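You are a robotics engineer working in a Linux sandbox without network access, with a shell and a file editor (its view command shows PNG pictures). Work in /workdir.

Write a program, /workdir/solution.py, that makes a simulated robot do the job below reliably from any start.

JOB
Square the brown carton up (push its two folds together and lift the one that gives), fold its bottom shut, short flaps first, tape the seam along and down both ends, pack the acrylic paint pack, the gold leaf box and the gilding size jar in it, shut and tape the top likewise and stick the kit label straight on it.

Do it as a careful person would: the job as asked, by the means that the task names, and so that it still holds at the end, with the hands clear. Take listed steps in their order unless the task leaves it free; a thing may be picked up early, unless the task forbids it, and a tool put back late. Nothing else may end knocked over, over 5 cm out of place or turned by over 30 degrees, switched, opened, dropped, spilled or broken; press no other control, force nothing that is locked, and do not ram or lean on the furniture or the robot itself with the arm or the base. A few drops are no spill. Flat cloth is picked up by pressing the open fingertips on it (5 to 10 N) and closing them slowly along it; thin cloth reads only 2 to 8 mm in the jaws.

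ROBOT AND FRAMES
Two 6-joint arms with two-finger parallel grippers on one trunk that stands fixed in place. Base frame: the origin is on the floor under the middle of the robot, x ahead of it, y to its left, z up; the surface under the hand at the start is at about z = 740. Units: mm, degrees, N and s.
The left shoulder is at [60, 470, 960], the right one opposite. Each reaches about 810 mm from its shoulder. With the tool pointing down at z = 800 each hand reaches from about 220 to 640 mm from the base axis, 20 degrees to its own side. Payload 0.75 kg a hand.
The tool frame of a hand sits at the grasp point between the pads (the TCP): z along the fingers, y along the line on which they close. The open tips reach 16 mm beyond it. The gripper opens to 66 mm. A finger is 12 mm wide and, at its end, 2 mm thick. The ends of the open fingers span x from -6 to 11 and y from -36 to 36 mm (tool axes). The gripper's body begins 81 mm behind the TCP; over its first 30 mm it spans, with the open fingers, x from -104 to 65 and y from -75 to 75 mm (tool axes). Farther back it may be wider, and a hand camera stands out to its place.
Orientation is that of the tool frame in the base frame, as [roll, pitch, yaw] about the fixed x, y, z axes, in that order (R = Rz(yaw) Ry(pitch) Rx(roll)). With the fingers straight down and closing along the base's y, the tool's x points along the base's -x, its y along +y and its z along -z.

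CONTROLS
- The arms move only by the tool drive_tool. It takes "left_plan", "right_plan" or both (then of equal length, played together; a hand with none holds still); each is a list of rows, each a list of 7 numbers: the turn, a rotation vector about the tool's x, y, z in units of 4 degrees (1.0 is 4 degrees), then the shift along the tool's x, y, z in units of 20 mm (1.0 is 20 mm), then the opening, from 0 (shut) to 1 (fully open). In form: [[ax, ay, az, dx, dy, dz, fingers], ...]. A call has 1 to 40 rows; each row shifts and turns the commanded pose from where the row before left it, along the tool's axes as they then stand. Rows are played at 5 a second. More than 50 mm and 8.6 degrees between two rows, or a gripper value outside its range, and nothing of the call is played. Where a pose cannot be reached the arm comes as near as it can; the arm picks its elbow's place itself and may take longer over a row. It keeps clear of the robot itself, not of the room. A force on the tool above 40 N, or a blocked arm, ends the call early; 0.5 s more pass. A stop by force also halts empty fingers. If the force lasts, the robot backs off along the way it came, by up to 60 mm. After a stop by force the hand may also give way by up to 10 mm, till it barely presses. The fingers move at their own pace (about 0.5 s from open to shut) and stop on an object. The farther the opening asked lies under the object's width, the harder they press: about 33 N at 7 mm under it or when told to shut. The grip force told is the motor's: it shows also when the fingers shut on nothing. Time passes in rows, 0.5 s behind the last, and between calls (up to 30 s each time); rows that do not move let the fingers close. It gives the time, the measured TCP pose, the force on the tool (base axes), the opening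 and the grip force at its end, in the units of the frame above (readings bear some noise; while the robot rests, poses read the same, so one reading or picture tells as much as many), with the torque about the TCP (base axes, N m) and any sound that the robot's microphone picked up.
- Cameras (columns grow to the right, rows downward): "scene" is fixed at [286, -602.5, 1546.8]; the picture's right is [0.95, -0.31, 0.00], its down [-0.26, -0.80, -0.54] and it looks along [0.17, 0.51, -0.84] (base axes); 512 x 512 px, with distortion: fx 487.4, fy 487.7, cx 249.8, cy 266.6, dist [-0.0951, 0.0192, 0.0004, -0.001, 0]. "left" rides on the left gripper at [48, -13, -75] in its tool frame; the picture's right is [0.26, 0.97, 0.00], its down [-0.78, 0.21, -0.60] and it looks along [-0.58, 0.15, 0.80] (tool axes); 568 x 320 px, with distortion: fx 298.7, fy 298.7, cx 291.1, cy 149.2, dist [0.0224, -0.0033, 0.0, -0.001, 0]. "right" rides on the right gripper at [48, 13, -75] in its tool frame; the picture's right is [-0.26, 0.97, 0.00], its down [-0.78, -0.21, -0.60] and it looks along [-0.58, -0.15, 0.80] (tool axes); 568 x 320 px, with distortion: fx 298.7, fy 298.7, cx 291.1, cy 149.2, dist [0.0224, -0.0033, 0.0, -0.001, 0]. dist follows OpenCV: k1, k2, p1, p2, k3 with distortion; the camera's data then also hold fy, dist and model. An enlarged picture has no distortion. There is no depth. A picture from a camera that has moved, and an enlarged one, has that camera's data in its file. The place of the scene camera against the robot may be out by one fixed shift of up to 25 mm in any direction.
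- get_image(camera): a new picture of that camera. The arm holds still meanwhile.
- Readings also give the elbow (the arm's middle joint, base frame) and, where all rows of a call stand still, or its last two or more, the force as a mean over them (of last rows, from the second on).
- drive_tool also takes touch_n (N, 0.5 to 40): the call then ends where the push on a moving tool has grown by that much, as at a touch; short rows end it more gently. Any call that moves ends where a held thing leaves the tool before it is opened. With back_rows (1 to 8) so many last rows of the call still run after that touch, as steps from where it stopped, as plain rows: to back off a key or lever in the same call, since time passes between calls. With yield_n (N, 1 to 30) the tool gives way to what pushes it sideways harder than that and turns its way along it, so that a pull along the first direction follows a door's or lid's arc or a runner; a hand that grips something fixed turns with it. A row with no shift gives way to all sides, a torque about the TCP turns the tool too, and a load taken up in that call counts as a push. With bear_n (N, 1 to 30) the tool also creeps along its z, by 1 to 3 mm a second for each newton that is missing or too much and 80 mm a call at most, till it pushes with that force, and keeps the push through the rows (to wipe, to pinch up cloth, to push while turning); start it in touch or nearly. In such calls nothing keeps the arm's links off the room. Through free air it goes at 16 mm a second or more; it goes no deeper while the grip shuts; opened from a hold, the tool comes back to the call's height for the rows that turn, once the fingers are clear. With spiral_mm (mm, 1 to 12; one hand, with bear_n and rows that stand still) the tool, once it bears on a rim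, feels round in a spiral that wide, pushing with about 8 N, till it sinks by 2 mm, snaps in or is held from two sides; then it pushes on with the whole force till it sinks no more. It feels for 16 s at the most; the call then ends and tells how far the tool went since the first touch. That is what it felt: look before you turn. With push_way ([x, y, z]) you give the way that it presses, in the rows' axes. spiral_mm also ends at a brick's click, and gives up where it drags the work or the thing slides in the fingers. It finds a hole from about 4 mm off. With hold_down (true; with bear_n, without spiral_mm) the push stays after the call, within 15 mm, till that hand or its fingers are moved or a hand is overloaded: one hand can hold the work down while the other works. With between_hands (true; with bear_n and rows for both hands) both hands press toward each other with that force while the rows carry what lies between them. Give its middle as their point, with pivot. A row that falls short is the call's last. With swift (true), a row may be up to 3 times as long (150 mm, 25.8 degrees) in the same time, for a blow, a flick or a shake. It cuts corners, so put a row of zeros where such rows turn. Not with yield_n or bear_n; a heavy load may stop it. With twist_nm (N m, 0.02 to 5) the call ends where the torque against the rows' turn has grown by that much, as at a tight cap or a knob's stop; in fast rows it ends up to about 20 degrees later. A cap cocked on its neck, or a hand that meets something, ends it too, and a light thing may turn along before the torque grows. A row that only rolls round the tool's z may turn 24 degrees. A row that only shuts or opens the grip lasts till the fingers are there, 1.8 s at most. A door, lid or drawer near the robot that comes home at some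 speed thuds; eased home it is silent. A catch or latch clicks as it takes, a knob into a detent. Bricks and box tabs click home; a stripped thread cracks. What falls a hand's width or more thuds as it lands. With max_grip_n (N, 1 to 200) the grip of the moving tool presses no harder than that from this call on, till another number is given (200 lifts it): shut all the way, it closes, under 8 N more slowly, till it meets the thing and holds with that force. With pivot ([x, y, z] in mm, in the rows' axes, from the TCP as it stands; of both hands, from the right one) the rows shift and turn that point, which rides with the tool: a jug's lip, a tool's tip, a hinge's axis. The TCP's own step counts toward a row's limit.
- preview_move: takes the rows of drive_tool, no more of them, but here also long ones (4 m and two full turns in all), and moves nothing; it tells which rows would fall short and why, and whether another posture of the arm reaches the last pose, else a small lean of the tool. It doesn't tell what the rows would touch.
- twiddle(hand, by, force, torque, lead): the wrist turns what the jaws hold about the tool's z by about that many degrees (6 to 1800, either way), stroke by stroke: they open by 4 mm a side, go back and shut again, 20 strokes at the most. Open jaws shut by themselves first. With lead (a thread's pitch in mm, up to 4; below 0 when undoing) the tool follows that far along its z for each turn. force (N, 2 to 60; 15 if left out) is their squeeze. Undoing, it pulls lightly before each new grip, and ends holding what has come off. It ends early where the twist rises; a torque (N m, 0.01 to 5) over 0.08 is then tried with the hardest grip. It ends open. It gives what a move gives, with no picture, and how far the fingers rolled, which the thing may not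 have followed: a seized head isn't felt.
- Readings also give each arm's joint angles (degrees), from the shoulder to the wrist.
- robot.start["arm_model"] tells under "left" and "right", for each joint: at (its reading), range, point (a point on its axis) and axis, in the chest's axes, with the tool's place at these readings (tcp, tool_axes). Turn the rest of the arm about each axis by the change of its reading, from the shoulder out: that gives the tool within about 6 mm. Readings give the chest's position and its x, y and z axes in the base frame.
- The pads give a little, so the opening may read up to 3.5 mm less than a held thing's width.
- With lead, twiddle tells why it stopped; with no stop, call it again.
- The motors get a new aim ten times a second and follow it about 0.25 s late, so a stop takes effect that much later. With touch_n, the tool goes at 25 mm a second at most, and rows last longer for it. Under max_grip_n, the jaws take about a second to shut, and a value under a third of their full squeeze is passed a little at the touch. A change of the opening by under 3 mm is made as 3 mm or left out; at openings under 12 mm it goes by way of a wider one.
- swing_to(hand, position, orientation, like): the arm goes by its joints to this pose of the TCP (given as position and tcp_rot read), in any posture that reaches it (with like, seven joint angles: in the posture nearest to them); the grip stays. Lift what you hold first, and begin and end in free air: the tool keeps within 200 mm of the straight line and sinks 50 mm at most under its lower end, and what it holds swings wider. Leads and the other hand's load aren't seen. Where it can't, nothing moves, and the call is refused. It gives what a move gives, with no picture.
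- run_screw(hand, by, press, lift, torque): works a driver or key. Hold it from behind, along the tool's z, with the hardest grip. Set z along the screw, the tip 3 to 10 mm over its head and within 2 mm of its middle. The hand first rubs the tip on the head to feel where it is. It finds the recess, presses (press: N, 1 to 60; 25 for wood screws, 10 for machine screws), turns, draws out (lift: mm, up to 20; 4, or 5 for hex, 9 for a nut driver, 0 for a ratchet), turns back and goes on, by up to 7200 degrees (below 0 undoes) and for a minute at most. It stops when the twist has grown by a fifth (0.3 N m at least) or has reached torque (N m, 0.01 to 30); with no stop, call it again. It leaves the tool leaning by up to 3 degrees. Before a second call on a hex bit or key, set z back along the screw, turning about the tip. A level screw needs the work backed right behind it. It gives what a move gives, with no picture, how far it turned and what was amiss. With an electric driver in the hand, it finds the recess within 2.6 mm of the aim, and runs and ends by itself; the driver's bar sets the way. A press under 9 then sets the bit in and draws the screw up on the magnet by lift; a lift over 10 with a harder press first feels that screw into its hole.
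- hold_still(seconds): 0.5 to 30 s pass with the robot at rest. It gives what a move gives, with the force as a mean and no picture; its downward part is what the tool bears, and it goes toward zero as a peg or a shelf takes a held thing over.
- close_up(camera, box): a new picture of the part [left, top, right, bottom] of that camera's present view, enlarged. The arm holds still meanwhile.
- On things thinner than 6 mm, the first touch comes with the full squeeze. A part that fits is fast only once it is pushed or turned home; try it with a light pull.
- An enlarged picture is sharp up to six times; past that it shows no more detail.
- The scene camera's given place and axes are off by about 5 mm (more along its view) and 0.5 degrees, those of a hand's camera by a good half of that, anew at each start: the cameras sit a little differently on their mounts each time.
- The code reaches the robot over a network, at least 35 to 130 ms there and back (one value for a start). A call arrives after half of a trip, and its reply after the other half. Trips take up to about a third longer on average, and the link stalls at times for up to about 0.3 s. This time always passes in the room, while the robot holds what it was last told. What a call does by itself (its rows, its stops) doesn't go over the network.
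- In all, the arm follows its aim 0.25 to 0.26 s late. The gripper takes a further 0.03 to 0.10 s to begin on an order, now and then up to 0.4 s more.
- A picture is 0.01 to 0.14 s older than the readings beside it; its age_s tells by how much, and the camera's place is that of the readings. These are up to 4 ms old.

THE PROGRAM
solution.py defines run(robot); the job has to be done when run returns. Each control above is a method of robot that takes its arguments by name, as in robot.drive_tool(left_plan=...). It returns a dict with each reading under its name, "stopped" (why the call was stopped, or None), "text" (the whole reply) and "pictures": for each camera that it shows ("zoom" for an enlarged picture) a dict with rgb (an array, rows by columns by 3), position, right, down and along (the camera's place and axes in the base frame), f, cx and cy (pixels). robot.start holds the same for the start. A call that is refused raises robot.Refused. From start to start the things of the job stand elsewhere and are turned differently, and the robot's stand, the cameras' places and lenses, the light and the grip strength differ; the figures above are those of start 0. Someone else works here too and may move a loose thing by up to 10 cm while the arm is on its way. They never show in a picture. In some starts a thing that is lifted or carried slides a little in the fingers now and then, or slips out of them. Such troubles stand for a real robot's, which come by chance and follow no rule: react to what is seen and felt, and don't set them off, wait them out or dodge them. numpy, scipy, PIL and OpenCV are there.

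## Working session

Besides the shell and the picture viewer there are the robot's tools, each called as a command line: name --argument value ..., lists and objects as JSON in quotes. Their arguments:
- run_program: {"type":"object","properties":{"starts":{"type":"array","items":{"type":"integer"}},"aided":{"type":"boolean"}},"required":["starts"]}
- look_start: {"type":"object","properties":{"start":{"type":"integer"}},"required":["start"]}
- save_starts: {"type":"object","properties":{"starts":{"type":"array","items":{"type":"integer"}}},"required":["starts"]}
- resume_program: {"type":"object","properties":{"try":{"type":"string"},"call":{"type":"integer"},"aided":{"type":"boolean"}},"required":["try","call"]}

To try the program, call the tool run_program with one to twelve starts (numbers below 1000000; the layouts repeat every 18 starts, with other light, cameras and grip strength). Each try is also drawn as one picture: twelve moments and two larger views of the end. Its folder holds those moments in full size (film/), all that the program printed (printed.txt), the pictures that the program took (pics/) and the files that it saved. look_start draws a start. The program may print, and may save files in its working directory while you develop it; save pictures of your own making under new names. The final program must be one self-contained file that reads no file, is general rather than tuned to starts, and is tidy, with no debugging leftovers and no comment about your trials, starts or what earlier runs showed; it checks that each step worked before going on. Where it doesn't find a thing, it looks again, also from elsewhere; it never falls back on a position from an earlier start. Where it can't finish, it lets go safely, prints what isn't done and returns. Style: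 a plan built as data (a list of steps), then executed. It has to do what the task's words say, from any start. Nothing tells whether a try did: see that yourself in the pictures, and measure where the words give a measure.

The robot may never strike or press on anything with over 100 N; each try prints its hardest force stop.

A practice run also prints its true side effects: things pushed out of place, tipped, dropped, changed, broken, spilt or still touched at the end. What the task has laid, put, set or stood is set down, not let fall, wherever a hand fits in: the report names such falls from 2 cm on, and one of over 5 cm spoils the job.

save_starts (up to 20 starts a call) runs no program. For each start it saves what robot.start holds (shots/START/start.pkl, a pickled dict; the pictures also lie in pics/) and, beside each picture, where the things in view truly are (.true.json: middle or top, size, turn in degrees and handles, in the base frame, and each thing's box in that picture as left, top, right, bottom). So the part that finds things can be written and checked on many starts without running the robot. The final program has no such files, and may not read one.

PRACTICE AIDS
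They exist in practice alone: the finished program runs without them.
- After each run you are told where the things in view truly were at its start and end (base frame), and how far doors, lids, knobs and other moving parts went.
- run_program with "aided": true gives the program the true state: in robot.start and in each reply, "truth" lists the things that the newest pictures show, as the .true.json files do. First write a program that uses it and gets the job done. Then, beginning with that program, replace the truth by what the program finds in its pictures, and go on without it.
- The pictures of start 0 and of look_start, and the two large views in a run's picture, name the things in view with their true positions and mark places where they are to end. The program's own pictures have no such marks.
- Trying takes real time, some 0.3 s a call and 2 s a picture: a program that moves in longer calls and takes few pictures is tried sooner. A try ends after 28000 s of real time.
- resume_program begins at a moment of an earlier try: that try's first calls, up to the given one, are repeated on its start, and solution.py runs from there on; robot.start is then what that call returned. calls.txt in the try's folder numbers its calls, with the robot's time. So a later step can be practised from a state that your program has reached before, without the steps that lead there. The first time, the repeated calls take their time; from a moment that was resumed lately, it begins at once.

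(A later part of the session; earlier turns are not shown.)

```bash
cd /workdir/src; cat s4_2eyes.py s6_main.py dev_common.py dev_log.py
```

```text
# ---------------------------------------------------------------------------- looking

TABLE_LOW, TABLE_HIGH = vec(220, -720), vec(900, 480)       # where things may lie
LOOKOUTS = (((400, 80), (420, 280), (460, -470), (600, -200)),
            ((540, 180), (320, 200), (350, -600), (400, -250)),
            ((420, -60), (540, 380), (560, -580), (620, -20)))
LOOKS = np.array([aim(toward, dip, roll) for toward in range(0, 360, 30)
                  for dip in (42, 56, 70, 84) for roll in range(0, 360, 45)])
RESTS = [vec(inward, lean, elbow, 0, 75, 0) for inward in (10, -25, -60, -85)
         for lean, elbow in ((-35, 125), (-15, 95), (-50, 150))]
JOINT_ERROR, HAND_CAMERA_ERROR, SCENE_CAMERA_ERROR = (
    vec(1, 1, 1, 2.5, 2.5, 2.5), vec(2, 2, 3, .3, .3, .3), vec(14, 14, 14, .5, .5, .5))


def extent(thing):
    """The middle of the thing, and how far it reaches from there."""
    corners = np.vstack([box.dots(1e3) for box in thing.boxes()])
    middle = (corners.min(0) + corners.max(0)) / 2
    return middle, np.linalg.norm(corners - middle, axis=1).max()


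def offset_between(first, second):
    """How far apart two estimates of a thing are, at the most."""
    corners = np.vstack([box.dots(1e3) for box in first.boxes()])
    return np.linalg.norm(place(second.pose @ invert(first.pose), corners) - corners, axis=1).max()


class Sighting(NamedTuple):
    thing: object
    fit: Fit

    def tell(self, thing):
        """If the sighting is sure, let the thing be as it was seen."""
        if self.fit.sure:
            vars(thing).update(vars(self.thing))
        return self.fit.sure


def best_sighting(sightings):
    return max(sightings, key=lambda sighting: sighting.fit.score, default=None)


class Eyes:
    """Finds the things with the cameras, moving the arms to see or to let see."""

    def __init__(self, rig, scene):
        self.rig, self.scene = rig, scene
        shots = rig.robot.start["pictures"]
        self.fixed = Camera("scene", None, shots["scene"])
        self.hands = {arm: Camera(arm.name, arm, shots[arm.name]) for arm in rig.arms}
        self.wide = Picture(self.fixed, shots["scene"], self.body())

    def body(self):
        return np.vstack([arm.body() for arm in self.rig.arms])

    def snap(self, camera):
        shot = self.rig.call("get_image", camera=camera.name)["pictures"][camera.name]
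        return Picture(camera, shot, self.body())

    def zoom(self, point, radius):
        """The fixed camera's picture of what lies round the point."""
        local = place(invert(self.wide.pose), point)
        limit = len(self.wide.shown)
        half = np.clip(self.wide.lens[0, 0] * radius / local[2], limit / 10, limit / 2)
        spot = self.wide.pixels(local).clip(half, limit - half)
        reply = self.rig.call("close_up", camera="scene", box=np.r_[spot - half, spot + half].round().tolist())
        return Picture(self.fixed, reply["pictures"]["zoom"], self.body())

    def glance(self, point, radius):
        """Pictures from those cameras that see the point as the arms stand."""
        def sees(arm):
            local = place(invert(arm.pose @ self.hands[arm].mount), point)
            return local[2] < 550 and np.hypot(*local[:2]) < .7 * local[2] + radius

        return [self.zoom(point, radius + 100)] + [
            self.snap(camera) for arm, camera in self.hands.items() if sees(arm)]

    def viewpoints(self, arm, point, distances):
        """Joint angles, clear of everything, with which the hand's camera looks at the point."""
        poses = np.vstack([shift(*point) @ LOOKS @ back(distance) for distance in distances])
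        joints = arm.solve(poses @ invert(self.hands[arm].mount))[0]
        joints = joints[((joints > JOINT_LOW + 10) & (joints < JOINT_HIGH - 10)).all(1)
                        & (joints[:, 2] > 30) & (np.abs(joints[:, 3]) < 100) & (joints[:, 4] > 20)]
        return self.clear(arm, joints)

    def clear(self, arm, joints):
        balls = arm.balls(joints, 1.0)
        return joints[(self.scene.room().gaps(balls, strict=True) > 35)
                      & (ball_gaps(balls, self.rig.other(arm).body()) > 50)]

    def take_place(self, arm, choices, point, radius):
        """Go to the nearest of the joint angles that leave the fixed camera its view."""
        eye = origin(self.wide.pose)
        rays = point + radius * np.vstack([NOWHERE, np.eye(3), -np.eye(3)[:2]]) - eye
        balls = arm.balls(choices, 1.0)
        aside = np.linalg.norm(np.cross(balls[..., None, :3] - eye, unit(rays)), axis=-1)
        blocked = (aside < balls[..., 3:] + 10).any(1).mean(1)
        costs = sweep(choices - arm.joints) + 1200 * blocked
        for joints in choices[np.argsort(costs)[:4]]:
            with suppress(NoWay):
                return self.rig.travel(arm, joints, self.scene.room(), 1.0)
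        raise NoWay(f"the {arm.name} arm cannot get to a place to look from")

    def rest(self, arm, point, radius=150):
        self.take_place(arm, self.clear(arm, np.array(RESTS)), point, radius)

    def face(self, arm, point, radius):
        """A picture of what lies round the point from that hand; none if it cannot get there."""
        choices = self.viewpoints(arm, point, np.maximum(vec(1.7, 2.2, 2.7) * radius, 250))
        if not len(choices):
            self.rest(arm, point, radius)
            return []
        self.take_place(arm, choices, point, radius)
        return [self.snap(self.hands[arm])]

    def watchers(self, y):
        """The free arms that can look at that part of the table."""
        return [arm for arm in self.rig.arms if arm.is_free and arm.side * y > -300]

    def views(self, point, radius):
        pictures = [picture for arm in self.watchers(point[1]) for picture in self.face(arm, point, radius)]
        return pictures + [self.zoom(point, radius + 100)]

    def surroundings(self, thing):
        return [self.scene.table] + ROBOT_BOXES + self.scene.boxes(thing)

    def refine(self, thing, pictures):
        result = fit(pictures, lambda values: thing.varied(values).boxes(), thing.spread,
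                     (16, 9, 5, 3), self.surroundings(thing))
        return Sighting(thing.varied(result.values), result)

    def locate(self, thing, pictures, low=TABLE_LOW, high=TABLE_HIGH):
        """Matches for the thing between two corners on the table."""
        others = self.scene.boxes(thing)
        motions = search(pictures, thing.boxes(), self.surroundings(thing), low, high,
                         thing.turns, thing.grain)
        sightings = [self.refine(thing.at(motion @ thing.pose), pictures) for motion in motions]
        return [sighting for sighting in sightings
                if gaps(as_balls(origin(sighting.thing.boxes()[0].pose)[None]), others) > 14]

    def sight(self, thing, pictures):
        """The best match for the thing; if it is poor as believed, also near by or in other shapes."""
        best = self.refine(thing, pictures)
        if best.fit.share < .8:
            spot = origin(thing.boxes()[0].pose)[:2]
            best = best_sighting([best] + self.locate(thing, pictures, spot - 140, spot + 140))
        while best.fit.share < .88:
            rival = best_sighting(self.refine(rival, pictures) for rival in best.thing.rivals())
            if rival is None or rival.fit.score < best.fit.score + 15:
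                break
            best = rival
        return best

    def find(self, thing):
        """Bring what is believed about the thing up to date."""
        middle, radius = extent(thing)
        for look in (self.glance, self.views):
            if self.sight(thing, look(middle, radius)).tell(thing):
                return
        self.discover([thing])

    def confirm(self, thing, tolerance):
        """Whether the thing is where it is believed to be, by what shows as the arms stand."""
        sighting = self.refine(thing, self.glance(*extent(thing)))
        near = offset_between(thing, sighting.thing) < tolerance + sighting.fit.doubt
        sighting.tell(thing)
        return sighting.fit.shown < 12 or (near and sighting.fit.share > SURE)

    def discover(self, things, pictures=()):
        """Search the whole table for the things, from ever more places."""
        missing, pictures = list(things), list(pictures)
        for spots in LOOKOUTS:
            for x, y in spots:
                arm = self.rig.left if y > -100 else self.rig.right
                if arm.is_free:
                    pictures += self.face(arm, vec(x, y, TABLE), 160)
            pictures.append(self.snap(self.fixed))
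            for thing in list(missing):
                best = best_sighting(sighting for posture in thing.postures()
                                     for sighting in self.locate(posture, pictures))
                if best and self.sight(best.thing, pictures).tell(thing):
                    missing = [other for other in missing if other is not thing]
            if not missing:
                return pictures
        raise Trouble("cannot find the " + " and the ".join(thing.name for thing in missing))

    def measure_table(self, pictures):
        xs, ys = np.arange(150, 900, 5.0), np.arange(-900, 650, 5.0)
        grid = np.stack(np.meshgrid(xs, ys, [TABLE], indexing="ij"), -1)[:, :, 0]
        shows = np.any([picture.shares("table", grid) > .6 for picture in pictures], 0)
        self.scene.near_edge = xs[shows.sum(1) > 40].min()
        self.scene.left_edge = ys[shows.sum(0) > 20].max()

    def calibration_views(self, arm, point, count=10):
        """Pictures of what lies at the point from postures that differ much."""
        self.rest(self.rig.other(arm), point)
        choices, chosen = self.viewpoints(arm, point, (300, 350, 400, 470)), [arm.joints]
        for _ in range(min(count, len(choices))):
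            apart = np.linalg.norm((choices[:, None] - chosen) * vec(2, 2, 1.5, 1, 1, .6), axis=-1)
            chosen.append(choices[apart.min(1).argmax()])
        chosen, pictures = chosen[1:], []
        while chosen:
            joints = chosen.pop(np.argmin(sweep(np.array(chosen) - arm.joints)))
            with suppress(NoWay):
                self.rig.travel(arm, joints, self.scene.room(), 1.0)
                pictures.append(self.snap(self.hands[arm]))
        return pictures

    def calibrate(self, carton, pictures):
        """Find the errors of joints and cameras with which all pictures show one flat carton."""
        def sketch(values):
            rows = values[12:].reshape(5, 6).copy()
            self.fixed.error = rows[0]
            for i, (arm, camera) in enumerate(self.hands.items()):
                arm.offsets, camera.error = rows[1 + i], rows[3 + i]
            return carton.varied(values[:12]).boxes()

        spread = np.r_[2 * carton.spread, SCENE_CAMERA_ERROR, JOINT_ERROR, JOINT_ERROR,
                       HAND_CAMERA_ERROR, HAND_CAMERA_ERROR]
        result = fit(pictures, sketch, spread, (55, 40, 25, 14, 8, 5, 3, 3), self.surroundings(carton))
        sketch(result.values)
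        for arm in self.rig.arms:
            arm.start_afresh()
        return Sighting(carton.varied(result.values[:12]), result)

    def spot_flat_carton(self):
        """Roughly where the flat carton lies; the cameras need not agree yet."""
        guess = Carton.lying(shift(z=TABLE), FLAT)
        for x, y in ((430, -130), (450, -280), (450, 20)):
            pictures = self.views(vec(x, y, TABLE), 190)
            best = best_sighting(s for picture in pictures for s in self.locate(guess, [picture]))
            if best and best.fit.sure:
                return best.thing
        raise Trouble("cannot find the flat carton")

    def survey(self):
        """Calibrate arms and cameras on the flat carton, then find everything else."""
        scene, arms = self.scene, self.rig.arms
        for arm in arms:
            self.rig.swing(arm, arm.joints)
        carton = self.spot_flat_carton()
        middle = origin(carton.pose)
        pictures = [picture for arm in arms for picture in self.calibration_views(arm, middle)]
        self.rest(self.rig.right, middle)
        pictures.append(self.zoom(middle, 230))
        sighting = self.calibrate(carton, pictures)
        require(sighting.fit.share > .8, "the pictures of the flat carton do not agree")
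        scene.carton = sighting.thing
        paint, box, jar = scene.items
        things = [scene.feeder, scene.gun, scene.leaflet, paint, jar, box]
        self.measure_table(pictures + self.discover(things, pictures[::3]))
        scene.unseen = []
# ---------------------------------------------------------------------------- checks

def seen_carton(job):
    job.eyes.find(job.scene.carton)
    return job.scene.carton


def lies_ready(job):
    carton = seen_carton(job)
    return carton.shear > 20 or square_move(job, carton).spare > 0


def is_square(job):
    return abs(seen_carton(job).shear - 90) < 13


def is_set(job, standing, work):
    carton = seen_carton(job)
    return carton.stands == standing and work(job, carton).spare > 0


def flaps_within(job, walls, least, most):
    angles = seen_carton(job).flaps[0, list(walls)]
    return least < angles.min() and angles.max() < most


def is_held_shut(job):
    return not job.left.is_free and flaps_within(job, range(4), 70, 100)


def is_taped(job, seams):
    return job.scene.seams >= seams and flaps_within(job, range(4), 70, 100)


def is_packed(job, index):
    seen_carton(job)
    return job.scene.items[index].slot is not None


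def is_labelled(job):
    seen_carton(job)
    return True


# ---------------------------------------------------------------------------- the plan

class Step(NamedTuple):
    name: str
    do: Callable
    check: Callable
    anchor: bool = False    # after a setback, the work goes on from the last anchor


def setting(name, standing, places, work):
    return Step(name, partial(set_carton, standing=standing, places=places, work=work),
                partial(is_set, standing=standing, work=work), anchor=True)


def sealing(end, seams):
    return [Step(f"fold the short {end} flaps", fold_short_flaps,
                 partial(flaps_within, walls=(LEFT, RIGHT), least=55, most=100)),
            Step(f"fold the long {end} flaps", fold_long_flaps, is_held_shut),
            Step(f"tape the {end}", tape_seam, partial(is_taped, seams=seams))]


def spreading(kind, walls):
    return Step(f"spread the {kind} flaps", partial(spread_flaps, walls=walls),
                partial(flaps_within, walls=walls, least=-90, most=-12))


PLAN = [
    Step("find the things", lambda job: job.eyes.survey(), lambda job: not job.scene.unseen, anchor=True),
    Step("lay the flat carton ready", lay_carton_ready, lies_ready, anchor=True),
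    Step("square the carton up", square_carton, is_square),
    setting("stand it bottom up", True, sealing_places, sealing_move),
    *sealing("bottom", 1),
    setting("lay it on its side", False, turning_places, standing_move),
    setting("stand it top up", True, packing_places, packing_move),
    spreading("long", (NEAR, FAR)),
    spreading("short", (LEFT, RIGHT)),
    *(Step(f"pack the {item.name}", partial(pack_item, index=index), partial(is_packed, index=index))
      for index, item in enumerate(Scene().items)),
    Step("draw it over for taping", tow_to_sealing, partial(is_set, standing=True, work=sealing_move),
         anchor=True),
    *sealing("top", 2),
    Step("stick the label on", stick_label, is_labelled, anchor=True),
]
MOST_RETRIES = 3


def work_through(job, plan):
    """Carry out the steps, going back after setbacks; returns those that are not done."""
    index, begun, retries = 0, 0, [0] * len(plan)
    while index < len(plan):
        step, job.retries = plan[index], retries[index]
        try:
            if index >= begun or not step.check(job):
                begun = max(begun, index + 1)
                step.do(job)
                require(step.check(job), "it has not worked")
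            index += 1
        except Trouble as trouble:
            print(f"Setback at '{step.name}': {trouble}")
            with suppress(Trouble):
                job.let_go()
            retries[index] += 1
            if retries[index] > MOST_RETRIES:
                break
            while index and not plan[index].anchor:
                index -= 1
    return plan[index:]


def run(robot):
    job = Job(robot)
    for step in work_through(job, PLAN):
        print("Not done:", step.name)


# ============================================================ development overlay
import json, glob, pickle, sys, types, time, os
np.set_printoptions(precision=1, suppress=True, linewidth=220)
EDGE = [210,300,215,230,278,275,275,272,245,280,278,215,280,235,272,262,282,245]
LEFT_EDGE = [440,500,470,365,450,490,500,500,480,420,500,370,380,430,370,400,500,480]
LEAF = [685,775,605,680,730,725,728,690,695,755,735,655,728,690,728,712,675,690]
HUB = [(478,-527,22),(554,-472,38),(495,-405,27),(466,-470,-12),(522,-499,11),(569,-372,23),(519,-466,17),(546,-341,3),(487,-438,13),(535,-567,-8),(532,-430,29),(461,-646,-1),(519,-550,12),(455,-503,10),(566,-594,2),(504,-558,13),(523,-476,7),(491,-488,-5)]
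CAL = {8:{'right':vec(-0.45,-0.49,0.79,0.71,-0.83,-1.02),'left':vec(-0.82,-0.12,0.14,2.3,0.44,1.24)},13:{'right':vec(-0.52,-0.89,1.04,0.73,-0.91,-0.36),'left':vec(0.55,0.19,-0.46,-3.3,2.12,1.6)}}
WALLS = ('front','right','back','left')
def kabsch(P,Q):
    a,b=P.mean(0),Q.mean(0); U,_,Vt=np.linalg.svd((Q-b).T@(P-a)); T=np.eye(4); T[:3,:3]=U@np.diag([1,1,np.linalg.det(U@Vt)])@Vt; T[:3,3]=b-T[:3,:3]@a
    return T
def true_carton(things, old=None):
    T={t['name']:t for t in things}; g=lambda n:T.get('brown carton'+n)
    an=[t['now'] if w!='back' else 180-t['now'] for w in WALLS[1:] if (t:=g(f' {w} wall'))]
    fl=np.array([[(g(f' {w} {e} flap') or {}).get('now',np.nan) for w in WALLS] for e in('bottom','top')],float)
    if old is not None: fl=np.where(np.isnan(fl),old.flaps,fl)
    c=Carton(np.eye(4),an[0] if an else (old.shear if old else FLAT),np.nan_to_num(fl)); pan=c.boxes(); P,Q=[],[]
    for i,w in enumerate(WALLS):
        for j,n in enumerate((f' {w} wall' if i else '',f' {w} bottom flap',f' {w} top flap')):
            if g(n): P.append(origin(pan[3*i+j].pose)); Q.append(g(n)['centre'])
    if len(P)<3 or np.linalg.svd(np.array(P)-np.mean(P,0))[1][1]<10: return None
    c.pose=kabsch(np.array(P),np.array(Q,float)); return c
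def tidy(c):
    if abs(c.pose[2,2])>.7:
        c=c.upright(); return replace(c,pose=shift(*origin(c.pose))@rot_z(heading(c.pose)))
    if c.pose[2,1]>0:
        b=c.base; return replace(Carton.lying(shift(*origin(b)[:2],TABLE)@rot_z(heading(b)),c.shear),flaps=c.flaps)
    return c
def foot(t): return shift(*t['centre'][:2],t['foot_top_z'][0])@rot_z(t['yaw'])
def layout_things(n):
    T={}
    for f in glob.glob(f'/workdir/shots/{n}/pics/*.true.json'):
        for t in json.load(open(f))['things']: T[t['name']]=t
    return T
def fill_scene(scene,n):
    T=layout_things(n); t=T.get('brown carton') or dict(centre=[505,-75],yaw=-128)
    scene.carton=Carton.lying(shift(*t['centre'][:2],TABLE)@rot_z(t['yaw']+90),FLAT)
    if 'brown carton' not in T and true_carton(T.values()): scene.carton=tidy(true_carton(T.values()))
    for it in scene.items: it.pose=foot(T[it.name])
    t=T['kit label']; scene.feeder.pose=shift(*t['centre'][:2],TABLE)@rot_z(t['yaw']+90)@shift(26)
    x,y,a=HUB[n]; scene.gun.pose=shift(x,y,TABLE+GUN_HEIGHT)@rot_z(a)@shift(*-ROLL)
    scene.near_edge,scene.left_edge=EDGE[n],LEFT_EDGE[n]; scene.unseen=[]
    scene.leaflet.pose=shift(LEAF[n],-175,TABLE)
def layout_of(start):
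    T={t['name']:t for t in start['truth']}; score=[]
    for n in range(18):
        L=layout_things(n); score.append(np.mean([np.linalg.norm(vec(*L[k]['centre'])-T[k]['centre']) for k in T if k in L and 'centre' in T[k]]))
    return int(np.argmin(score))
def show(c):
    if abs(c.pose[2,2])>.7:
        c=c.upright(); return f"up {origin(c.pose)} az {heading(c.pose):.1f} tilt {np.degrees(np.arccos(min(1,c.pose[2,2]))):.0f} sh {c.shear:.0f} fl {c.flaps[0].round()} {c.flaps[1].round()}"
    return f"ly {origin(c.pose)} x {c.pose[:3,0]*100} z {c.pose[:3,2]*100} sh {c.shear:.0f} fl {np.abs(c.flaps).max(1).round()}"

def draw(p,boxes,others,scale=1.):
    im=cv2.undistort(p.shot['rgb'],p.lens,vec(*p.shot.get('dist',[0]*5)))[...,::-1].copy(); im[p.shown<.5,0]=np.minimum(im[p.shown<.5,0],200)+40
    im=cv2.resize(im,None,fx=scale,fy=scale,interpolation=cv2.INTER_CUBIC)
    o=outline_of(boxes,origin(p.pose),4,others); pts=place(invert(p.pose),o.on(boxes)); n=o.normals@p.pose[:3,:3]
    for c in set(o.colours):
        k=o.colours==c; off,found,vis=p.find_edges(c,pts[k],n[k],4)
        for uv,a,f,v in zip(p.pixels(pts[k]),off,found,vis):
            if v: cv2.circle(im,tuple((((uv+.5)*scale-.5)*16).round().astype(int).tolist()),24,(0,255,0) if f and abs(a)<3 else (0,255,255) if f else (0,0,255),-1,cv2.LINE_AA,4)
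    return im
def strip(ims,h=320): return np.hstack([cv2.resize(i,(int(i.shape[1]*h/i.shape[0]),h),interpolation=cv2.INTER_AREA) for i in ims])


# ---- logging and checkpoints
CFG = json.load(open('/workdir/src/cfg.json'))
T0=time.time(); LOGF = open('log.txt','w'); NCALL=[0]; LAST={}; TRUTH={}
def log(*a): print(*a,file=LOGF,flush=True)
_call=Rig.call
def call(self,control,**k):
    if NCALL[0]==CFG.get('calls'): NCALL[0]+=1; raise Enough()
    NCALL[0]+=1; r=_call(self,control,**k); LAST.update(r)
    for t in r.get('truth') or []:
        if r.get('pictures'): TRUTH[t['name']]=FRESH[t['name']]=t
    for l in r['text'].split('\n'):
        if l.startswith('heard'): log('     ',l)
    if r.get('stopped'): log('      STOP',r['stopped'])
    return r
Rig.call=call
def status(a):
    e=invert(a.target)@a.pose
    return f"{a.name[0]} {origin(a.pose).round().astype(int)} e{origin(a.pose)-origin(a.target)} r{np.linalg.norm(turn_of(e)):.1f} F{np.round(LAST.get(a.name+'_force',[0])).astype(int)} w{a.width:.1f}"+(f' q{a.joints.round().astype(int)} dq{(a.joints-a.row[:6]).round().astype(int)}' if CFG.get('q') else '')
_play=Rig.play
def play(self,*legs,**o):
    if legs[0].name in CFG.get('split',[]) and len(legs[0].stretches)>CFG.get('chunk',1):
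        k=CFG.get('chunk',1)
        for i in range(0,len(legs[0].stretches),k):
            play(self,*(l._replace(stretches=l.stretches[i:i+k]) for l in legs),**o)
        return
    try: _play(self,*legs,**o)
    finally:
        if legs[0].name not in CFG.get('mute',['near','leave','in','shut','open','above','up']): log(f"  {NCALL[0]:4d} {legs[0].name:8s}",' | '.join(status(l.arm) for l in legs))
    if legs[0].name in CFG.get('snap',[]) : snap(self,legs[0].name)
Rig.play=play
def snap(rig,tag):
    if 'zoom' in CFG and tag not in('carton','items'): r=rig.call('close_up',camera='scene',box=CFG['zoom']); im=r['pictures']['zoom']
    else: r=rig.call('get_image',camera='scene'); im=r['pictures']['scene']
    cv2.imwrite(f'snap_{NCALL[0]:04d}_{tag}.jpg',im['rgb'][...,::-1])
    if r.get('truth'):
        c=true_carton(r['truth'])
        log('       true',*([[t['centre'],t['yaw'],t['tilt']] for t in r['truth'] if t['name'] in CFG['watch']] if 'watch' in CFG else [show(c) if c else None]))
    for h in CFG.get('hands',[]): cv2.imwrite(f'snap_{NCALL[0]:04d}_{tag}_{h}.jpg',rig.call('get_image',camera=h)['pictures'][h]['rgb'][...,::-1])
    return r
_swing=Rig.swing
def swing(self,arm,j): log('      swing',arm.name,arm.joints,j); _swing(self,arm,j)
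Rig.swing=swing
def enc(v):
    if isinstance(v,(Carton,Thing)): return ('@',type(v).__name__,{k:enc(x) for k,x in v.__dict__.items()})
    if isinstance(v,Box): return ('@','Box',v._asdict())
    if isinstance(v,list): return [enc(x) for x in v]
    return v
def dec(v):
    if isinstance(v,tuple) and v and isinstance(v[0],str) and v[0]=='@': return globals()[v[1]](**{k:dec(x) for k,x in v[2].items()})
    if isinstance(v,list): return [dec(x) for x in v]
    return v
def cameras(E): return [E.fixed,*E.hands.values()]
def state(job):
    arms={a.name:{k:(v.__dict__ if k=='load' else v) for k,v in a.__dict__.items()} for a in job.rig.arms}
    return dict(n=NCALL[0],arms=arms,scene={k:enc(v) for k,v in job.scene.__dict__.items()},cams=[(c.error,c.mount,c.table_tone) for c in cameras(job.eyes)],truth=TRUTH,gauge=GAUGE[0])
def save_state(job,name): pickle.dump(state(job),open(name,'wb'))
def load_state(job,name):
    S=pickle.load(open(name,'rb')); NCALL[0]=S['n']; TRUTH.update(S['truth']); GAUGE[0]=S['gauge']
    for a in job.rig.arms:
        for k,v in S['arms'][a.name].items(): setattr(a,k,Load(**v) if k=='load' else v)
    for k,v in S['scene'].items(): setattr(job.scene,k,dec(v))
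    for c,v in zip(cameras(job.eyes),S['cams']): c.error,c.mount,c.table_tone=v
GAUGE=[np.eye(4)]; FRESH={}
def versus(thing):
    if thing.pose is None: return 'none'
    if isinstance(thing,Carton):
        t=true_carton(FRESH.values())
        if t is None: return show(thing)
        t=t.at(GAUGE[0]@t.pose); return show(thing)+'\n             true '+show(t)
    n={'tape gun':'red tape gun','label feeder':'kit label'}.get(thing.name,thing.name); c=origin(thing.boxes()[0].pose if n=='kit label' else thing.pose); s=f'{thing.name} {c[:2]} {heading(thing.pose):.0f}'
    t=FRESH.get(n)
    if t and n!='leaflet': s+=f" err {(c-place(GAUGE[0],t['centre']))[:2]} {wrap(heading(thing.pose)-t['yaw']-90*(n=='kit label')-heading(GAUGE[0]),180) if thing.turns else 0:.1f}"
    return s
FITS=[]; SHOTS=[]
_P=Picture.__init__
def _pinit(s,camera,shot,body):
    _P(s,camera,shot,body); s.shot=shot; s.n=NCALL[0]
    if CFG.get('rec'): pickle.dump(dict(cam=camera.name,shot=shot,body=body,read=s.read),open(f'p{NCALL[0]:04d}.pkl','wb'))
Picture.__init__=_pinit
_refine=Eyes.refine
def refine(s,thing,pictures,*a,**k): r=_refine(s,thing,pictures,*a,**k); FITS.append((r,pictures,s.surroundings(thing))); return r
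Eyes.refine=refine
def spy(name):
    old=getattr(Eyes,name)
    def new(s,thing,*a,**k):
        FITS.clear(); FRESH.clear(); n=NCALL[0]; r='raised'
        try: r=old(s,thing,*a,**k); return r
        finally:
            if FITS:
                last=[f for f in FITS if f[1] is FITS[-1][1]]; b=max(last,key=lambda f:f[0].fit.score); f=b[0].fit
                log(f'    {n:4d} {name} {r} [{f.matched}/{f.shown} d{f.doubt:.1f} n{len(FITS)} p{len(b[1])}]',versus(thing))
                cv2.imwrite(f'look_{n:04d}_{name}.jpg',strip([draw(p,b[0].thing.boxes(),b[2]) for p in b[1][-4:]]))
    setattr(Eyes,name,new)
spy('find'); spy('confirm')
_survey=Eyes.survey
def survey(s):
    _survey(s); FRESH.update(TRUTH); t=true_carton(TRUTH.values())
    if t: GAUGE[0]=s.scene.carton.pose@invert(tidy(t).pose)
    log('    edges',s.scene.near_edge,s.scene.left_edge,'gauge',place(GAUGE[0],(400,-100,740))-(400,-100,740),f'{heading(GAUGE[0]):.1f}','offs',*(a.offsets for a in s.rig.arms))
    for th in s.scene.things(): log('      ',versus(th).split('\n')[0])
Eyes.survey=survey
_cal=Eyes.calibrate
def calibrate(s,*a): r=_cal(s,*a); log('    calibrated',r.fit.matched,r.fit.shown,len(a[1])); return r
Eyes.calibrate=calibrate
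class Enough(Exception): pass
def run(robot):
    import traceback,builtins
    first=CFG.get('first',0)
    if CFG.get('from'): robot.start['pictures']=pickle.load(open(f"/workdir/runs/{CFG['from']}/start.pkl",'rb'))['pictures']
    pickle.dump(dict(robot.start),open('start.pkl','wb'))
    job=Job(robot); count=[0]
    if CFG.get('from'): load_state(job,f"/workdir/runs/{CFG['from']}/ck{first:02d}.pkl")
    def say(*a):
        log('!!',*a); builtins.print(*a)
        if 'Setback' in a[0]:
            snap(job.rig,'setback'); count[0]+=1
            if count[0]>CFG.get('setbacks',99): raise Enough()
    globals()['print']=say
    def wrapped(i,step):
        def do(job): log(f'== {i} {step.name} (call {NCALL[0]}, t {LAST.get("time",0):.0f}, real {time.time()-T0:.0f})'); step.do(job)
        def check(job):
            r=step.check(job)
            if r and not os.path.exists(f'ck{i+1:02d}.pkl'): save_state(job,f'ck{i+1:02d}.pkl')
            return r
        return step._replace(do=do,check=check)
    try:
        plan=[wrapped(i,s) for i,s in enumerate(PLAN)][first:CFG.get('upto',99)]
        for step in work_through(job,plan): print('Not done:',step.name)
        if 'experiment' in globals(): experiment(job)
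        log('end',NCALL[0],f'real {time.time()-T0:.0f}'); save_state(job,'ck99.pkl')
    except Enough: log('enough')
    except Exception:
        log(traceback.format_exc(limit=-4)); snap(job.rig,'fail')
```

```bash
cd /workdir/src; sed -n 1,480p s5_steps.py
```

```text
# ---------------------------------------------------------------------------- shared moves

class Grasp(NamedTuple):
    """How a hand holds a thing."""
    arm: Arm
    pose: np.ndarray    # of the hand, in the thing's frame
    width: float
    opening: float      # with which the hand comes to the thing
    squeeze: float
    load: Load

    @property
    def holds(self):
        return abs(self.arm.width - self.width) < 4


class Job:
    """The robot at work, with what it knows and what it holds."""

    def __init__(self, robot):
        self.rig = Rig(robot)
        self.scene = Scene()
        self.eyes = Eyes(self.rig, self.scene)
        self.left, self.right = self.rig.arms
        self.held = None        # a thing in hand, the grasp, and the pose it was taken from
        self.retries = 0        # of the present step

    def begin(self, *tracks):
        """Bring the arms to the starts of their tracks."""
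        for track in tracks:
            self.rig.travel(track.arm, track.rows[0, :6], self.scene.room(), track.rows[0, 6])

    def play(self, name, *tracks, **options):
        self.rig.play(*(track[name] for track in tracks), **options)

    def close_in(self, *tracks):
        self.play("near", *tracks)
        self.rig.settle(*(track.arm for track in tracks))

    def approach(self, *tracks):
        self.begin(*tracks)
        self.close_in(*tracks)

    def reach(self, thing, plan, what, hands=2):
        """Plan a move, clear its way and bring the hands of its first tracks close to the thing;
        all over again if the thing then turns out to be elsewhere."""
        for attempt in range(6):
            move = feasible(plan(), what)
            if move.cartons and make_way(self, move):
                continue
            tracks = move.tracks[:hands]
            idle = self.rig.other(tracks[0].arm)
            if idle.is_free and ball_gaps(tracks[0].balls(), idle.body()).min() < (40 if hands == 2 else 150):
                self.eyes.rest(idle, origin(thing.pose))
            self.begin(*tracks)
            if self.eyes.confirm(thing, 2 + attempt):
                self.close_in(*tracks)
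                if self.eyes.confirm(thing, 5 + attempt):
                    return move
                self.rig.play(*(track["near"].reversed() for track in tracks))
            self.eyes.find(thing)
        raise Trouble(f"the {thing.name} does not stay in one place")

    def pick_up(self, thing, grasp, track):
        arm = grasp.arm
        self.play("in", track)
        require(np.linalg.norm(arm.miss) < 8, f"the hand does not get round the {thing.name}")
        self.play("shut", track, max_grip_n=grasp.squeeze)
        require(grasp.holds, f"the jaws have missed the {thing.name}")
        self.held = thing, grasp, arm.target @ invert(grasp.pose)
        arm.load, thing.pose = grasp.load, None
        self.play("lift", track)
        self.check_hold()

    def check_hold(self):
        thing, grasp, _ = self.held
        require(grasp.holds, f"the {thing.name} has slipped")

    def set_down(self, track):
        """Set down the thing in hand; returns its pose."""
        _, grasp, _ = self.held
        self.approach(track)
        self.check_hold()
        self.play("down", track)
        pose = grasp.arm.target @ invert(grasp.pose)
        self.held, grasp.arm.load = None, Load()
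        self.play("open", track)
        self.play("leave", track)
        return pose

    def put_back(self):
        thing, grasp, home = self.held
        self.set_down(feasible(put_track(grasp, home, self.scene.room()), f"put the {thing.name} back"))
        thing.pose = home

    def draw_back(self, arm, ways=((40, 40), (50, 0), (0, 50), (0, 0))):
        """Ease the hand's push, open it a little if it is empty, and take it up and back."""
        grip = arm.row[6] if arm.load.weight else min(1, (arm.width + 10) / JAWS)
        ways = ({"away": [Key(arm.target, grip, rows=3), Key(shift(z=up) @ arm.target @ back(out), grip)]}
                for up, out in ways)
        self.play("away", feasible(best_track(arm, ways, Room([]), start=arm.row), "draw back"))

    def let_go(self):
        """Put back what is in hand, free both hands, and look for what has slipped."""
        lost = None
        if self.held and self.held[1].arm.width < self.held[1].width - 4:
            lost, grasp, home = self.held
            lost.pose = shift(*(origin(grasp.arm.pose) - origin(home @ grasp.pose))[:2]) @ home
            self.held, grasp.arm.load = None, Load()
        for arm in (self.right, self.left):
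            with suppress(Trouble):
                self.draw_back(arm)
                if self.held and self.held[1].arm is arm:
                    self.put_back()
        if lost:
            self.eyes.find(lost)


class Move(NamedTuple):
    """Tracks for the hands, and the shapes that the carton goes through meanwhile."""
    tracks: tuple
    cartons: tuple = ()
    limit: float = AMPLE
    grasp: Grasp = None

    @property
    def spare(self):
        return min([self.limit] + [track.spare for track in self.tracks])

    def carton_balls(self):
        return np.array([as_balls(np.vstack([panel.dots(25) for panel in carton.boxes()]))
                         for carton in self.cartons])

    def heeding(self, boxes):
        """The move, rated also by how near the carton comes to the boxes."""
        if self.spare <= 0:
            return self
        gap = gaps(self.carton_balls(), boxes)
        return self._replace(limit=min(self.limit, gap.min() + max(0, AMPLE - gap[0]) - 1))

    def touches(self, item):
        balls = [track.balls() for track in self.tracks] + [self.carton_balls()] * bool(self.cartons)
        return min(gaps(each, [item.box()]).min() for each in balls) < 15


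def best_track(arm, variants, room, **how):
    return best_of(Track(arm, legs, room, **how) for legs in variants)


def feasible(option, what):
    require(option is not None and option.spare > 0, f"no room or reach to {what}")
    return option


def pick_track(grasp, poses, room):
    """The best way to take a thing from above, as if it had one of these poses."""
    def legs(pose):
        def key(opening, up=0, **how):
            return Key(shift(z=up) @ pose @ grasp.pose, opening, **how)

        return {"near": [key(grasp.opening, 90), key(grasp.opening, 40)], "in": [key(grasp.opening, pace=10)],
                "shut": [key(0), key(0, rows=7)], "lift": [key(0, 80, pace=15)]}

    return best_track(grasp.arm, map(legs, poses), room)


def put_track(grasp, pose, room, clear=80):
    def key(opening, up=0, **how):
        return Key(shift(z=up) @ pose @ grasp.pose, opening, **how)

    held, loose = grasp.width / JAWS, min(1, (grasp.width + 10) / JAWS)
    legs = {"near": [key(held, clear), key(held, 14)], "down": [key(held, 1, pace=4)],
            "open": [key(loose, rows=3)], "leave": [key(loose, clear + 10, pace=15)]}
    track = Track(grasp.arm, legs, room, load=grasp.load)
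    if track.rows is not None:
        track.rows[:track.spans["down"][-1].stop, 6] = 0
    return track


def work_room(scene):
    """The obstacles for work on the carton: loose items are moved out of its way instead."""
    return scene.room(scene.carton, *scene.items)


def make_way(job, *moves):
    """Set aside the loose items that lie in the way of these moves; tells if there were any."""
    for count in range(2 * len(job.scene.items)):
        blocking = [item for item in job.scene.loose_items() if any(m.touches(item) for m in moves)]
        if not blocking:
            return count > 0
        set_aside(job, blocking, moves)
    raise Trouble("things remain in the way")


# ---------------------------------------------------------------------------- moving the carton

class Hold(NamedTuple):
    """A hand on the carton: its pose, opening and push in the carton's frame."""
    pose: np.ndarray
    grip: float
    push: np.ndarray
    friction: float = 0.0       # that the hand has to overcome on the way


def carrying(hold, way):
    """A hand that takes the carton along by pressing on it."""
    def key(pose, gap=0, lift=0, pressed=0, pull=NOWHERE, **how):
        push = pose[:3, :3] @ hold.push
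        return Key(shift(*(lift * Z - gap * unit(push))) @ pose @ hold.pose, hold.grip,
                   pressed * push + pull, **how)

    first, last = way[0], way[-1]
    steps = np.diff(origin(np.array(way) @ hold.pose), axis=0)
    pulls = hold.friction * steps / (np.linalg.norm(steps, axis=1, keepdims=True) + .1)
    return {"near": [key(first, 30, 40), key(first, 15)],
            "take": [key(first, rows=3), key(first, pressed=1, rows=3)],
            "move": [key(pose, pressed=1, pull=pull, pace=12) for pose, pull in zip(way[1:], pulls)]
            + [key(last, pressed=1)],
            "leave": [key(last, rows=3), key(last, 15), key(last, 30, 40)]}


def carry_move(job, carton, way, left_ways, right_ways):
    """The best of each hand's ways to take the carton through the poses of `way`."""
    room = work_room(job.scene)
    move = Move((), tuple(replace(carton, pose=pose) for pose in way)).heeding(room.boxes)
    for arm, variants in ((job.left, left_ways), (job.right, right_ways)):
        if move.spare > 0:
            move = move._replace(tracks=move.tracks + (best_track(arm, variants, room),))
    return move


def carry(job, move, pinched):
    job.play("take", *move.tracks, max_grip_n=HARDEST)
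    if pinched:
        check_pinch(*job.rig.arms)
    job.play("move", *move.tracks)
    job.rig.settle(*job.rig.arms, within=2.5)
    job.scene.carton = move.cartons[-1].upright()
    job.play("leave", *move.tracks)


def level_ways(first, last):
    """Ways along the table from one pose to the other, turning all along, late or early."""
    shares = np.linspace(0, 1, 9)
    for turned in (shares, (shares - .4) / .6, shares / .6):
        way = blend(first, last, turned.clip(0, 1))
        way[:, :3, 3] = origin(blend(first, last, shares))
        yield way


def drag_move(job, carton, goal):
    """Both hands press on the flat carton and take it along."""
    def ways(side, spots, way):
        for (dip, toward), (x, y) in itertools.product(((58, 70), (50, 50), (50, 90)), spots):
            hand = invert(carton.pose) @ carton.base @ shift(x, y, 14) @ aim(-side * toward, dip)
            yield carrying(Hold(hand, 0, -8 * Y, 4), way)

    return best_of(carry_move(job, carton, way, ways(1, ((-20, 50), (-90, 50), (-90, -30)), way),
                              ways(-1, ((-20, -190), (-90, -190)), way))
                   for way in level_ways(carton.pose, goal.pose))


def tow_move(job, carton, goal):
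    """Each hand sets a long flap of the open carton upright and draws it along the table."""
    def legs(side, style, way):
        wall = NEAR if side > 0 else FAR
        first, last = carton.flaps[0, wall], goal.flaps[0, wall]

        def key(pose, angle, grip=0, out=0, **how):
            return Key(flap_grip(pose, side, angle, *style) @ back(out), grip, **how)

        start, end = way[0], way[-1]
        bends = np.r_[np.linspace(first, last + (last - first) * .8, 8), last]
        return {"near": [key(start, first, .6, 55), key(start, first, .6, 35)],
                "take": [key(start, first, .6, pace=10), key(start, first), key(start, first, rows=5)],
                "move": [key(start, angle, rows=3) for angle in bends]
                + [key(pose, last, pace=12) for pose in way[1:]],
                "leave": [key(end, last, .5, rows=3), key(end, last, .5, 55)]}

    return best_of(carry_move(job, goal, way, *([legs(side, style, way) for style in FLAP_STYLES]
                                                for side in (1, -1)))
                   for way in level_ways(carton.pose, goal.pose))


def lift_move(job, carton, goal):
    """Both hands squeeze the short walls, lift the carton and set it down as the goal has it."""
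    start, end = carton.pose, goal.pose
    swivel = wrap(heading(end) - heading(start))
    tip = turn_of(invert(rot_z(swivel) @ start) @ end)[0]
    shares = np.linspace(0, 1, 9)
    poses = rot_z(shares * swivel) @ start @ rot_x(shares * tip)
    poses[:, :3, 3] = origin(blend(start, end, np.minimum(2 * shares, 1)))
    poses[:, 2, 3] = TABLE + 180 if abs(tip) > 45 else start[2, 3] + 20
    ups = [pose[2, :3].round() for pose in (start, end)]
    spot = np.clip(ups[0] + ups[1], -1, 1) * (0, 24, 28)
    left = math.copysign(1, start[1, 0])
    way = [start, *poses, end]

    def ways(side):
        level = shift(*(spot + side * (LENGTH / 2 + 6) * X)) @ aim(90 + 90 * side, 0)
        return [carrying(Hold(level @ rot_z(roll), .72, -side * 8 * X), way) for roll in (0, 180)]

    return carry_move(job, carton, way, ways(left), ways(-left))


def relocate(job, mover, goals, work, what):
    """Bring the carton to the first of the goals that leaves room for `work`."""
    def option(goal):
        planned = work(job, goal.upright())
        if planned.spare <= 0:
            return planned, planned
        move = mover(job, job.scene.carton, goal)
        return move._replace(limit=min(move.limit, planned.spare)), planned

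    move, planned = best_of(map(option, goals), lambda pair: pair[0].spare)
    make_way(job, feasible(move, what), planned)
    goal = move.cartons[-1]
    move = job.reach(job.scene.carton, lambda: mover(job, job.scene.carton, goal), what)
    carry(job, move, pinched=mover is tow_move)


def turning_places(scene):
    nearest = max(355, scene.near_edge + 85)
    return [(x, y, 90) for x in (nearest, nearest + 25) for y in (-100, -60, -140, -20, -180)]


def sealing_places(scene):
    nearest = max(365, scene.near_edge + 95)
    return [(x, y, toward) for toward in (124, 120, 128, 116) for x in (nearest, nearest + 20)
            for y in (-130, -160, -100, -190)]


def packing_places(scene):
    nearest = max(345, scene.near_edge + 70)
    return [(x, y, 90) for x in (nearest, nearest + 20) for y in (10, -20, 40, -50)]


def tip_move(job, carton, places):
    return best_of(lift_move(job, carton, carton.tipped().moved_to(*p)) for p in places)


def set_carton(job, standing, places, work):
    """Set the carton down at one of the places, standing or lying as asked. If that takes a quarter
    turn, its top goes away from the robot."""
    carton = job.scene.carton
    turned = carton if carton.stands == standing else carton.tipped()
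    relocate(job, lift_move, [turned.moved_to(*p) for p in places(job.scene)], work, "turn the carton")


def standing_move(job, carton):
    return tip_move(job, carton, packing_places(job.scene)[:3])


# ---------------------------------------------------------------------------- squaring up

OVERBEND = 132.0
SQUEEZES = (.12, .4, .72, 1)
RISE = ((4, 25), (6, 25), (11, 18), (20, 10), (30, 6), (45, 4), (60, 3), (75, 3), (88, 3))


def rise_from(shear):
    """The squeeze to begin with, and the angles between the walls on the way up, with theirs."""
    return np.interp(shear, *np.transpose(RISE)), [stage for stage in RISE if stage[0] > min(shear, 80)]


def backing_legs(carton, roll):
    base, (squeeze, rise) = carton.base, rise_from(carton.shear)

    def key(push=0, angle=carton.shear, off=0, up=0, **how):
        dip = 54 - max(0, angle - 40) * .17
        return Key(base @ shift(0, LENGTH / 2 + 1 + off, 2 + up) @ aim(-80, dip, roll), 0,
                   -push * base[:3, 1] - min(push, 2) * Z, **how)

    return {"near": [key(off=20, up=60), key(off=16, up=13)],
            "down": [key(off=3, rows=4)],
            "squeeze": [key(share * squeeze, rows=2) for share in SQUEEZES],
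            "lift": [key(force, angle, rows=3) for angle, force in rise],
            "leave": [key(angle=88), key(angle=88, off=60, up=60), key(angle=40, off=130, up=170)]}


def lifting_legs(carton, height, dip, roll):
    """The fingertip meets the fold at that height over the table."""
    base, (squeeze, rise) = carton.base, rise_from(carton.shear)

    def key(angle=carton.shear, push=0, press=0, out=0, off=0, up=0, **how):
        radius, low = WIDTH + out, np.interp(angle, (11, 30), (height - 5.2, 4.5))
        spot = shift(0, -LENGTH / 2 - 3 - off - radius * cos(angle), low + radius * sin(angle) + up)
        return Key(base @ spot @ aim(80, np.interp(angle, (11, 45), (dip, 54)), roll), 0,
                   push * base[:3, 1] - press * Z, **how)

    return {"near": [key(off=12, up=55), key(off=10, up=8)],
            "down": [key(off=1, rows=4)],
            "squeeze": [key(push=share * squeeze, off=-2, rows=2) for share in SQUEEZES],
            "lift": [key(angle, force, rows=3) for angle, force in rise],
            "hold": [key(88, 3, 10, rows=3)],
            "bend": [key(angle, 0, press, rows=3)
                     for angle, press in ((100, 10), (110, 8), (120, 6), (OVERBEND, 4))],
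            "leave": [key(angle, out=1 + (OVERBEND - angle) / 10) for angle in range(130, 75, -4)]
            + [key(60, out=25, up=65)]}


def square_move(job, carton):
    """The left hand backs the left fold; the right one pushes the other fold in, up and over."""
    room = work_room(job.scene)
    cartons = tuple(Carton.lying(carton.base, angle) for angle in (FLAT, 45, 90, 110, OVERBEND))
    clear = Move((), cartons).heeding(room.boxes)
    if clear.spare <= 0:
        return clear
    height = (6.5, 4.5, 8)[job.retries % 3]
    return clear._replace(tracks=(
        best_track(job.left, (backing_legs(carton, roll) for roll in (80, -100)), room),
        best_track(job.right, (lifting_legs(carton, height, dip, roll)
                               for dip in (54, 66) for roll in (-80, 100)), room)))


def erecting_move(job, carton):
    """The move to square the carton up, rated also by whether it can then be stood up."""
    move = square_move(job, carton)
    if move.spare <= 0:
        return move
    stood = tip_move(job, Carton.lying(carton.base, 90), sealing_places(job.scene)[:2])
    return move._replace(limit=min(move.limit, stood.spare))


def lay_carton_ready(job):
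    nearest = max(335, job.scene.near_edge + 75)
    places = sorted(itertools.product(nearest + vec(0, 20, 40, 60), range(-260, -19, 20),
                                      range(-24, 25, 12)),
                    key=lambda p: math.hypot(p[0] - 385, p[1] + 125, 4 * p[2]))
    relocate(job, drag_move, [Carton.lying(shift(x, y, TABLE) @ rot_z(a), FLAT) for x, y, a in places],
             erecting_move, "square the carton")


def square_carton(job):
    carton = job.scene.carton
    left, right = job.reach(carton, lambda: square_move(job, carton), "square the carton").tracks
    job.play("down", left, right)
    job.rig.settle(*job.rig.arms, within=.7)
    job.play("squeeze", left, right)
    require(all(arm.miss @ unit(arm.push) > -12 for arm in job.rig.arms), "a finger has slipped off its fold")
    job.play("lift", left, right)
    job.scene.carton = Carton.lying(carton.base, 90)
    job.play("hold", right)
    job.play("leave", left)
    job.play("bend", right)
    job.rig.wait(8)
    job.play("leave", right)


# ---------------------------------------------------------------------------- flaps

SHORT_REST = 76.0
HARDEST = 200       # squeeze


def short_flap_move(job, carton):
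    """Each hand pushes its short flap in and well past flat, so that it stays nearly flat."""
    way = ((15, 60, 0), (30, 60, 1), (45, 60, 2), (60, 58, 2), (75, 55, 3),
           (90, 52, 3), (105, 48, 4), (120, 44, 4), (130, 42, 5))

    def legs(end, dip):
        first = min(carton.flaps[0, LEFT if end > 0 else RIGHT], 0)

        def key(angle, radius, force=0, out=0, up=0, rows=1):
            flap = carton.pose @ shift(end * LENGTH / 2, 15, SHORT_HINGE) @ rot_y(-end * angle)
            done = np.clip((angle - 30) / 80, 0, 1)
            pose = carton.pose @ rot_x(-5 * done) @ aim(90 + 90 * end, dip + (64 - dip) * done, 90 * end)
            pose[:3, 3] = place(flap, (end * (5.5 + out), 0, radius)) + up * Z
            return Key(pose, 0, -end * force * flap[:3, 0], rows=rows)

        return {"near": [key(first, 60, out=25 - first, up=40), key(first, 60, out=22)],
                "fold": [key(*point, rows=3) for point in ((first, 60), (first / 2, 60), *way)],
                "leave": [key(angle, radius, out=3, rows=2) for angle, radius, _ in way[:3:-1]]
                + [key(45, 60, out=70)]}

    room = work_room(job.scene)
    return Move(tuple(best_track(arm, (legs(arm.side, dip) for dip in (40, 50, 58)), room)
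                      for arm in job.rig.arms))
```

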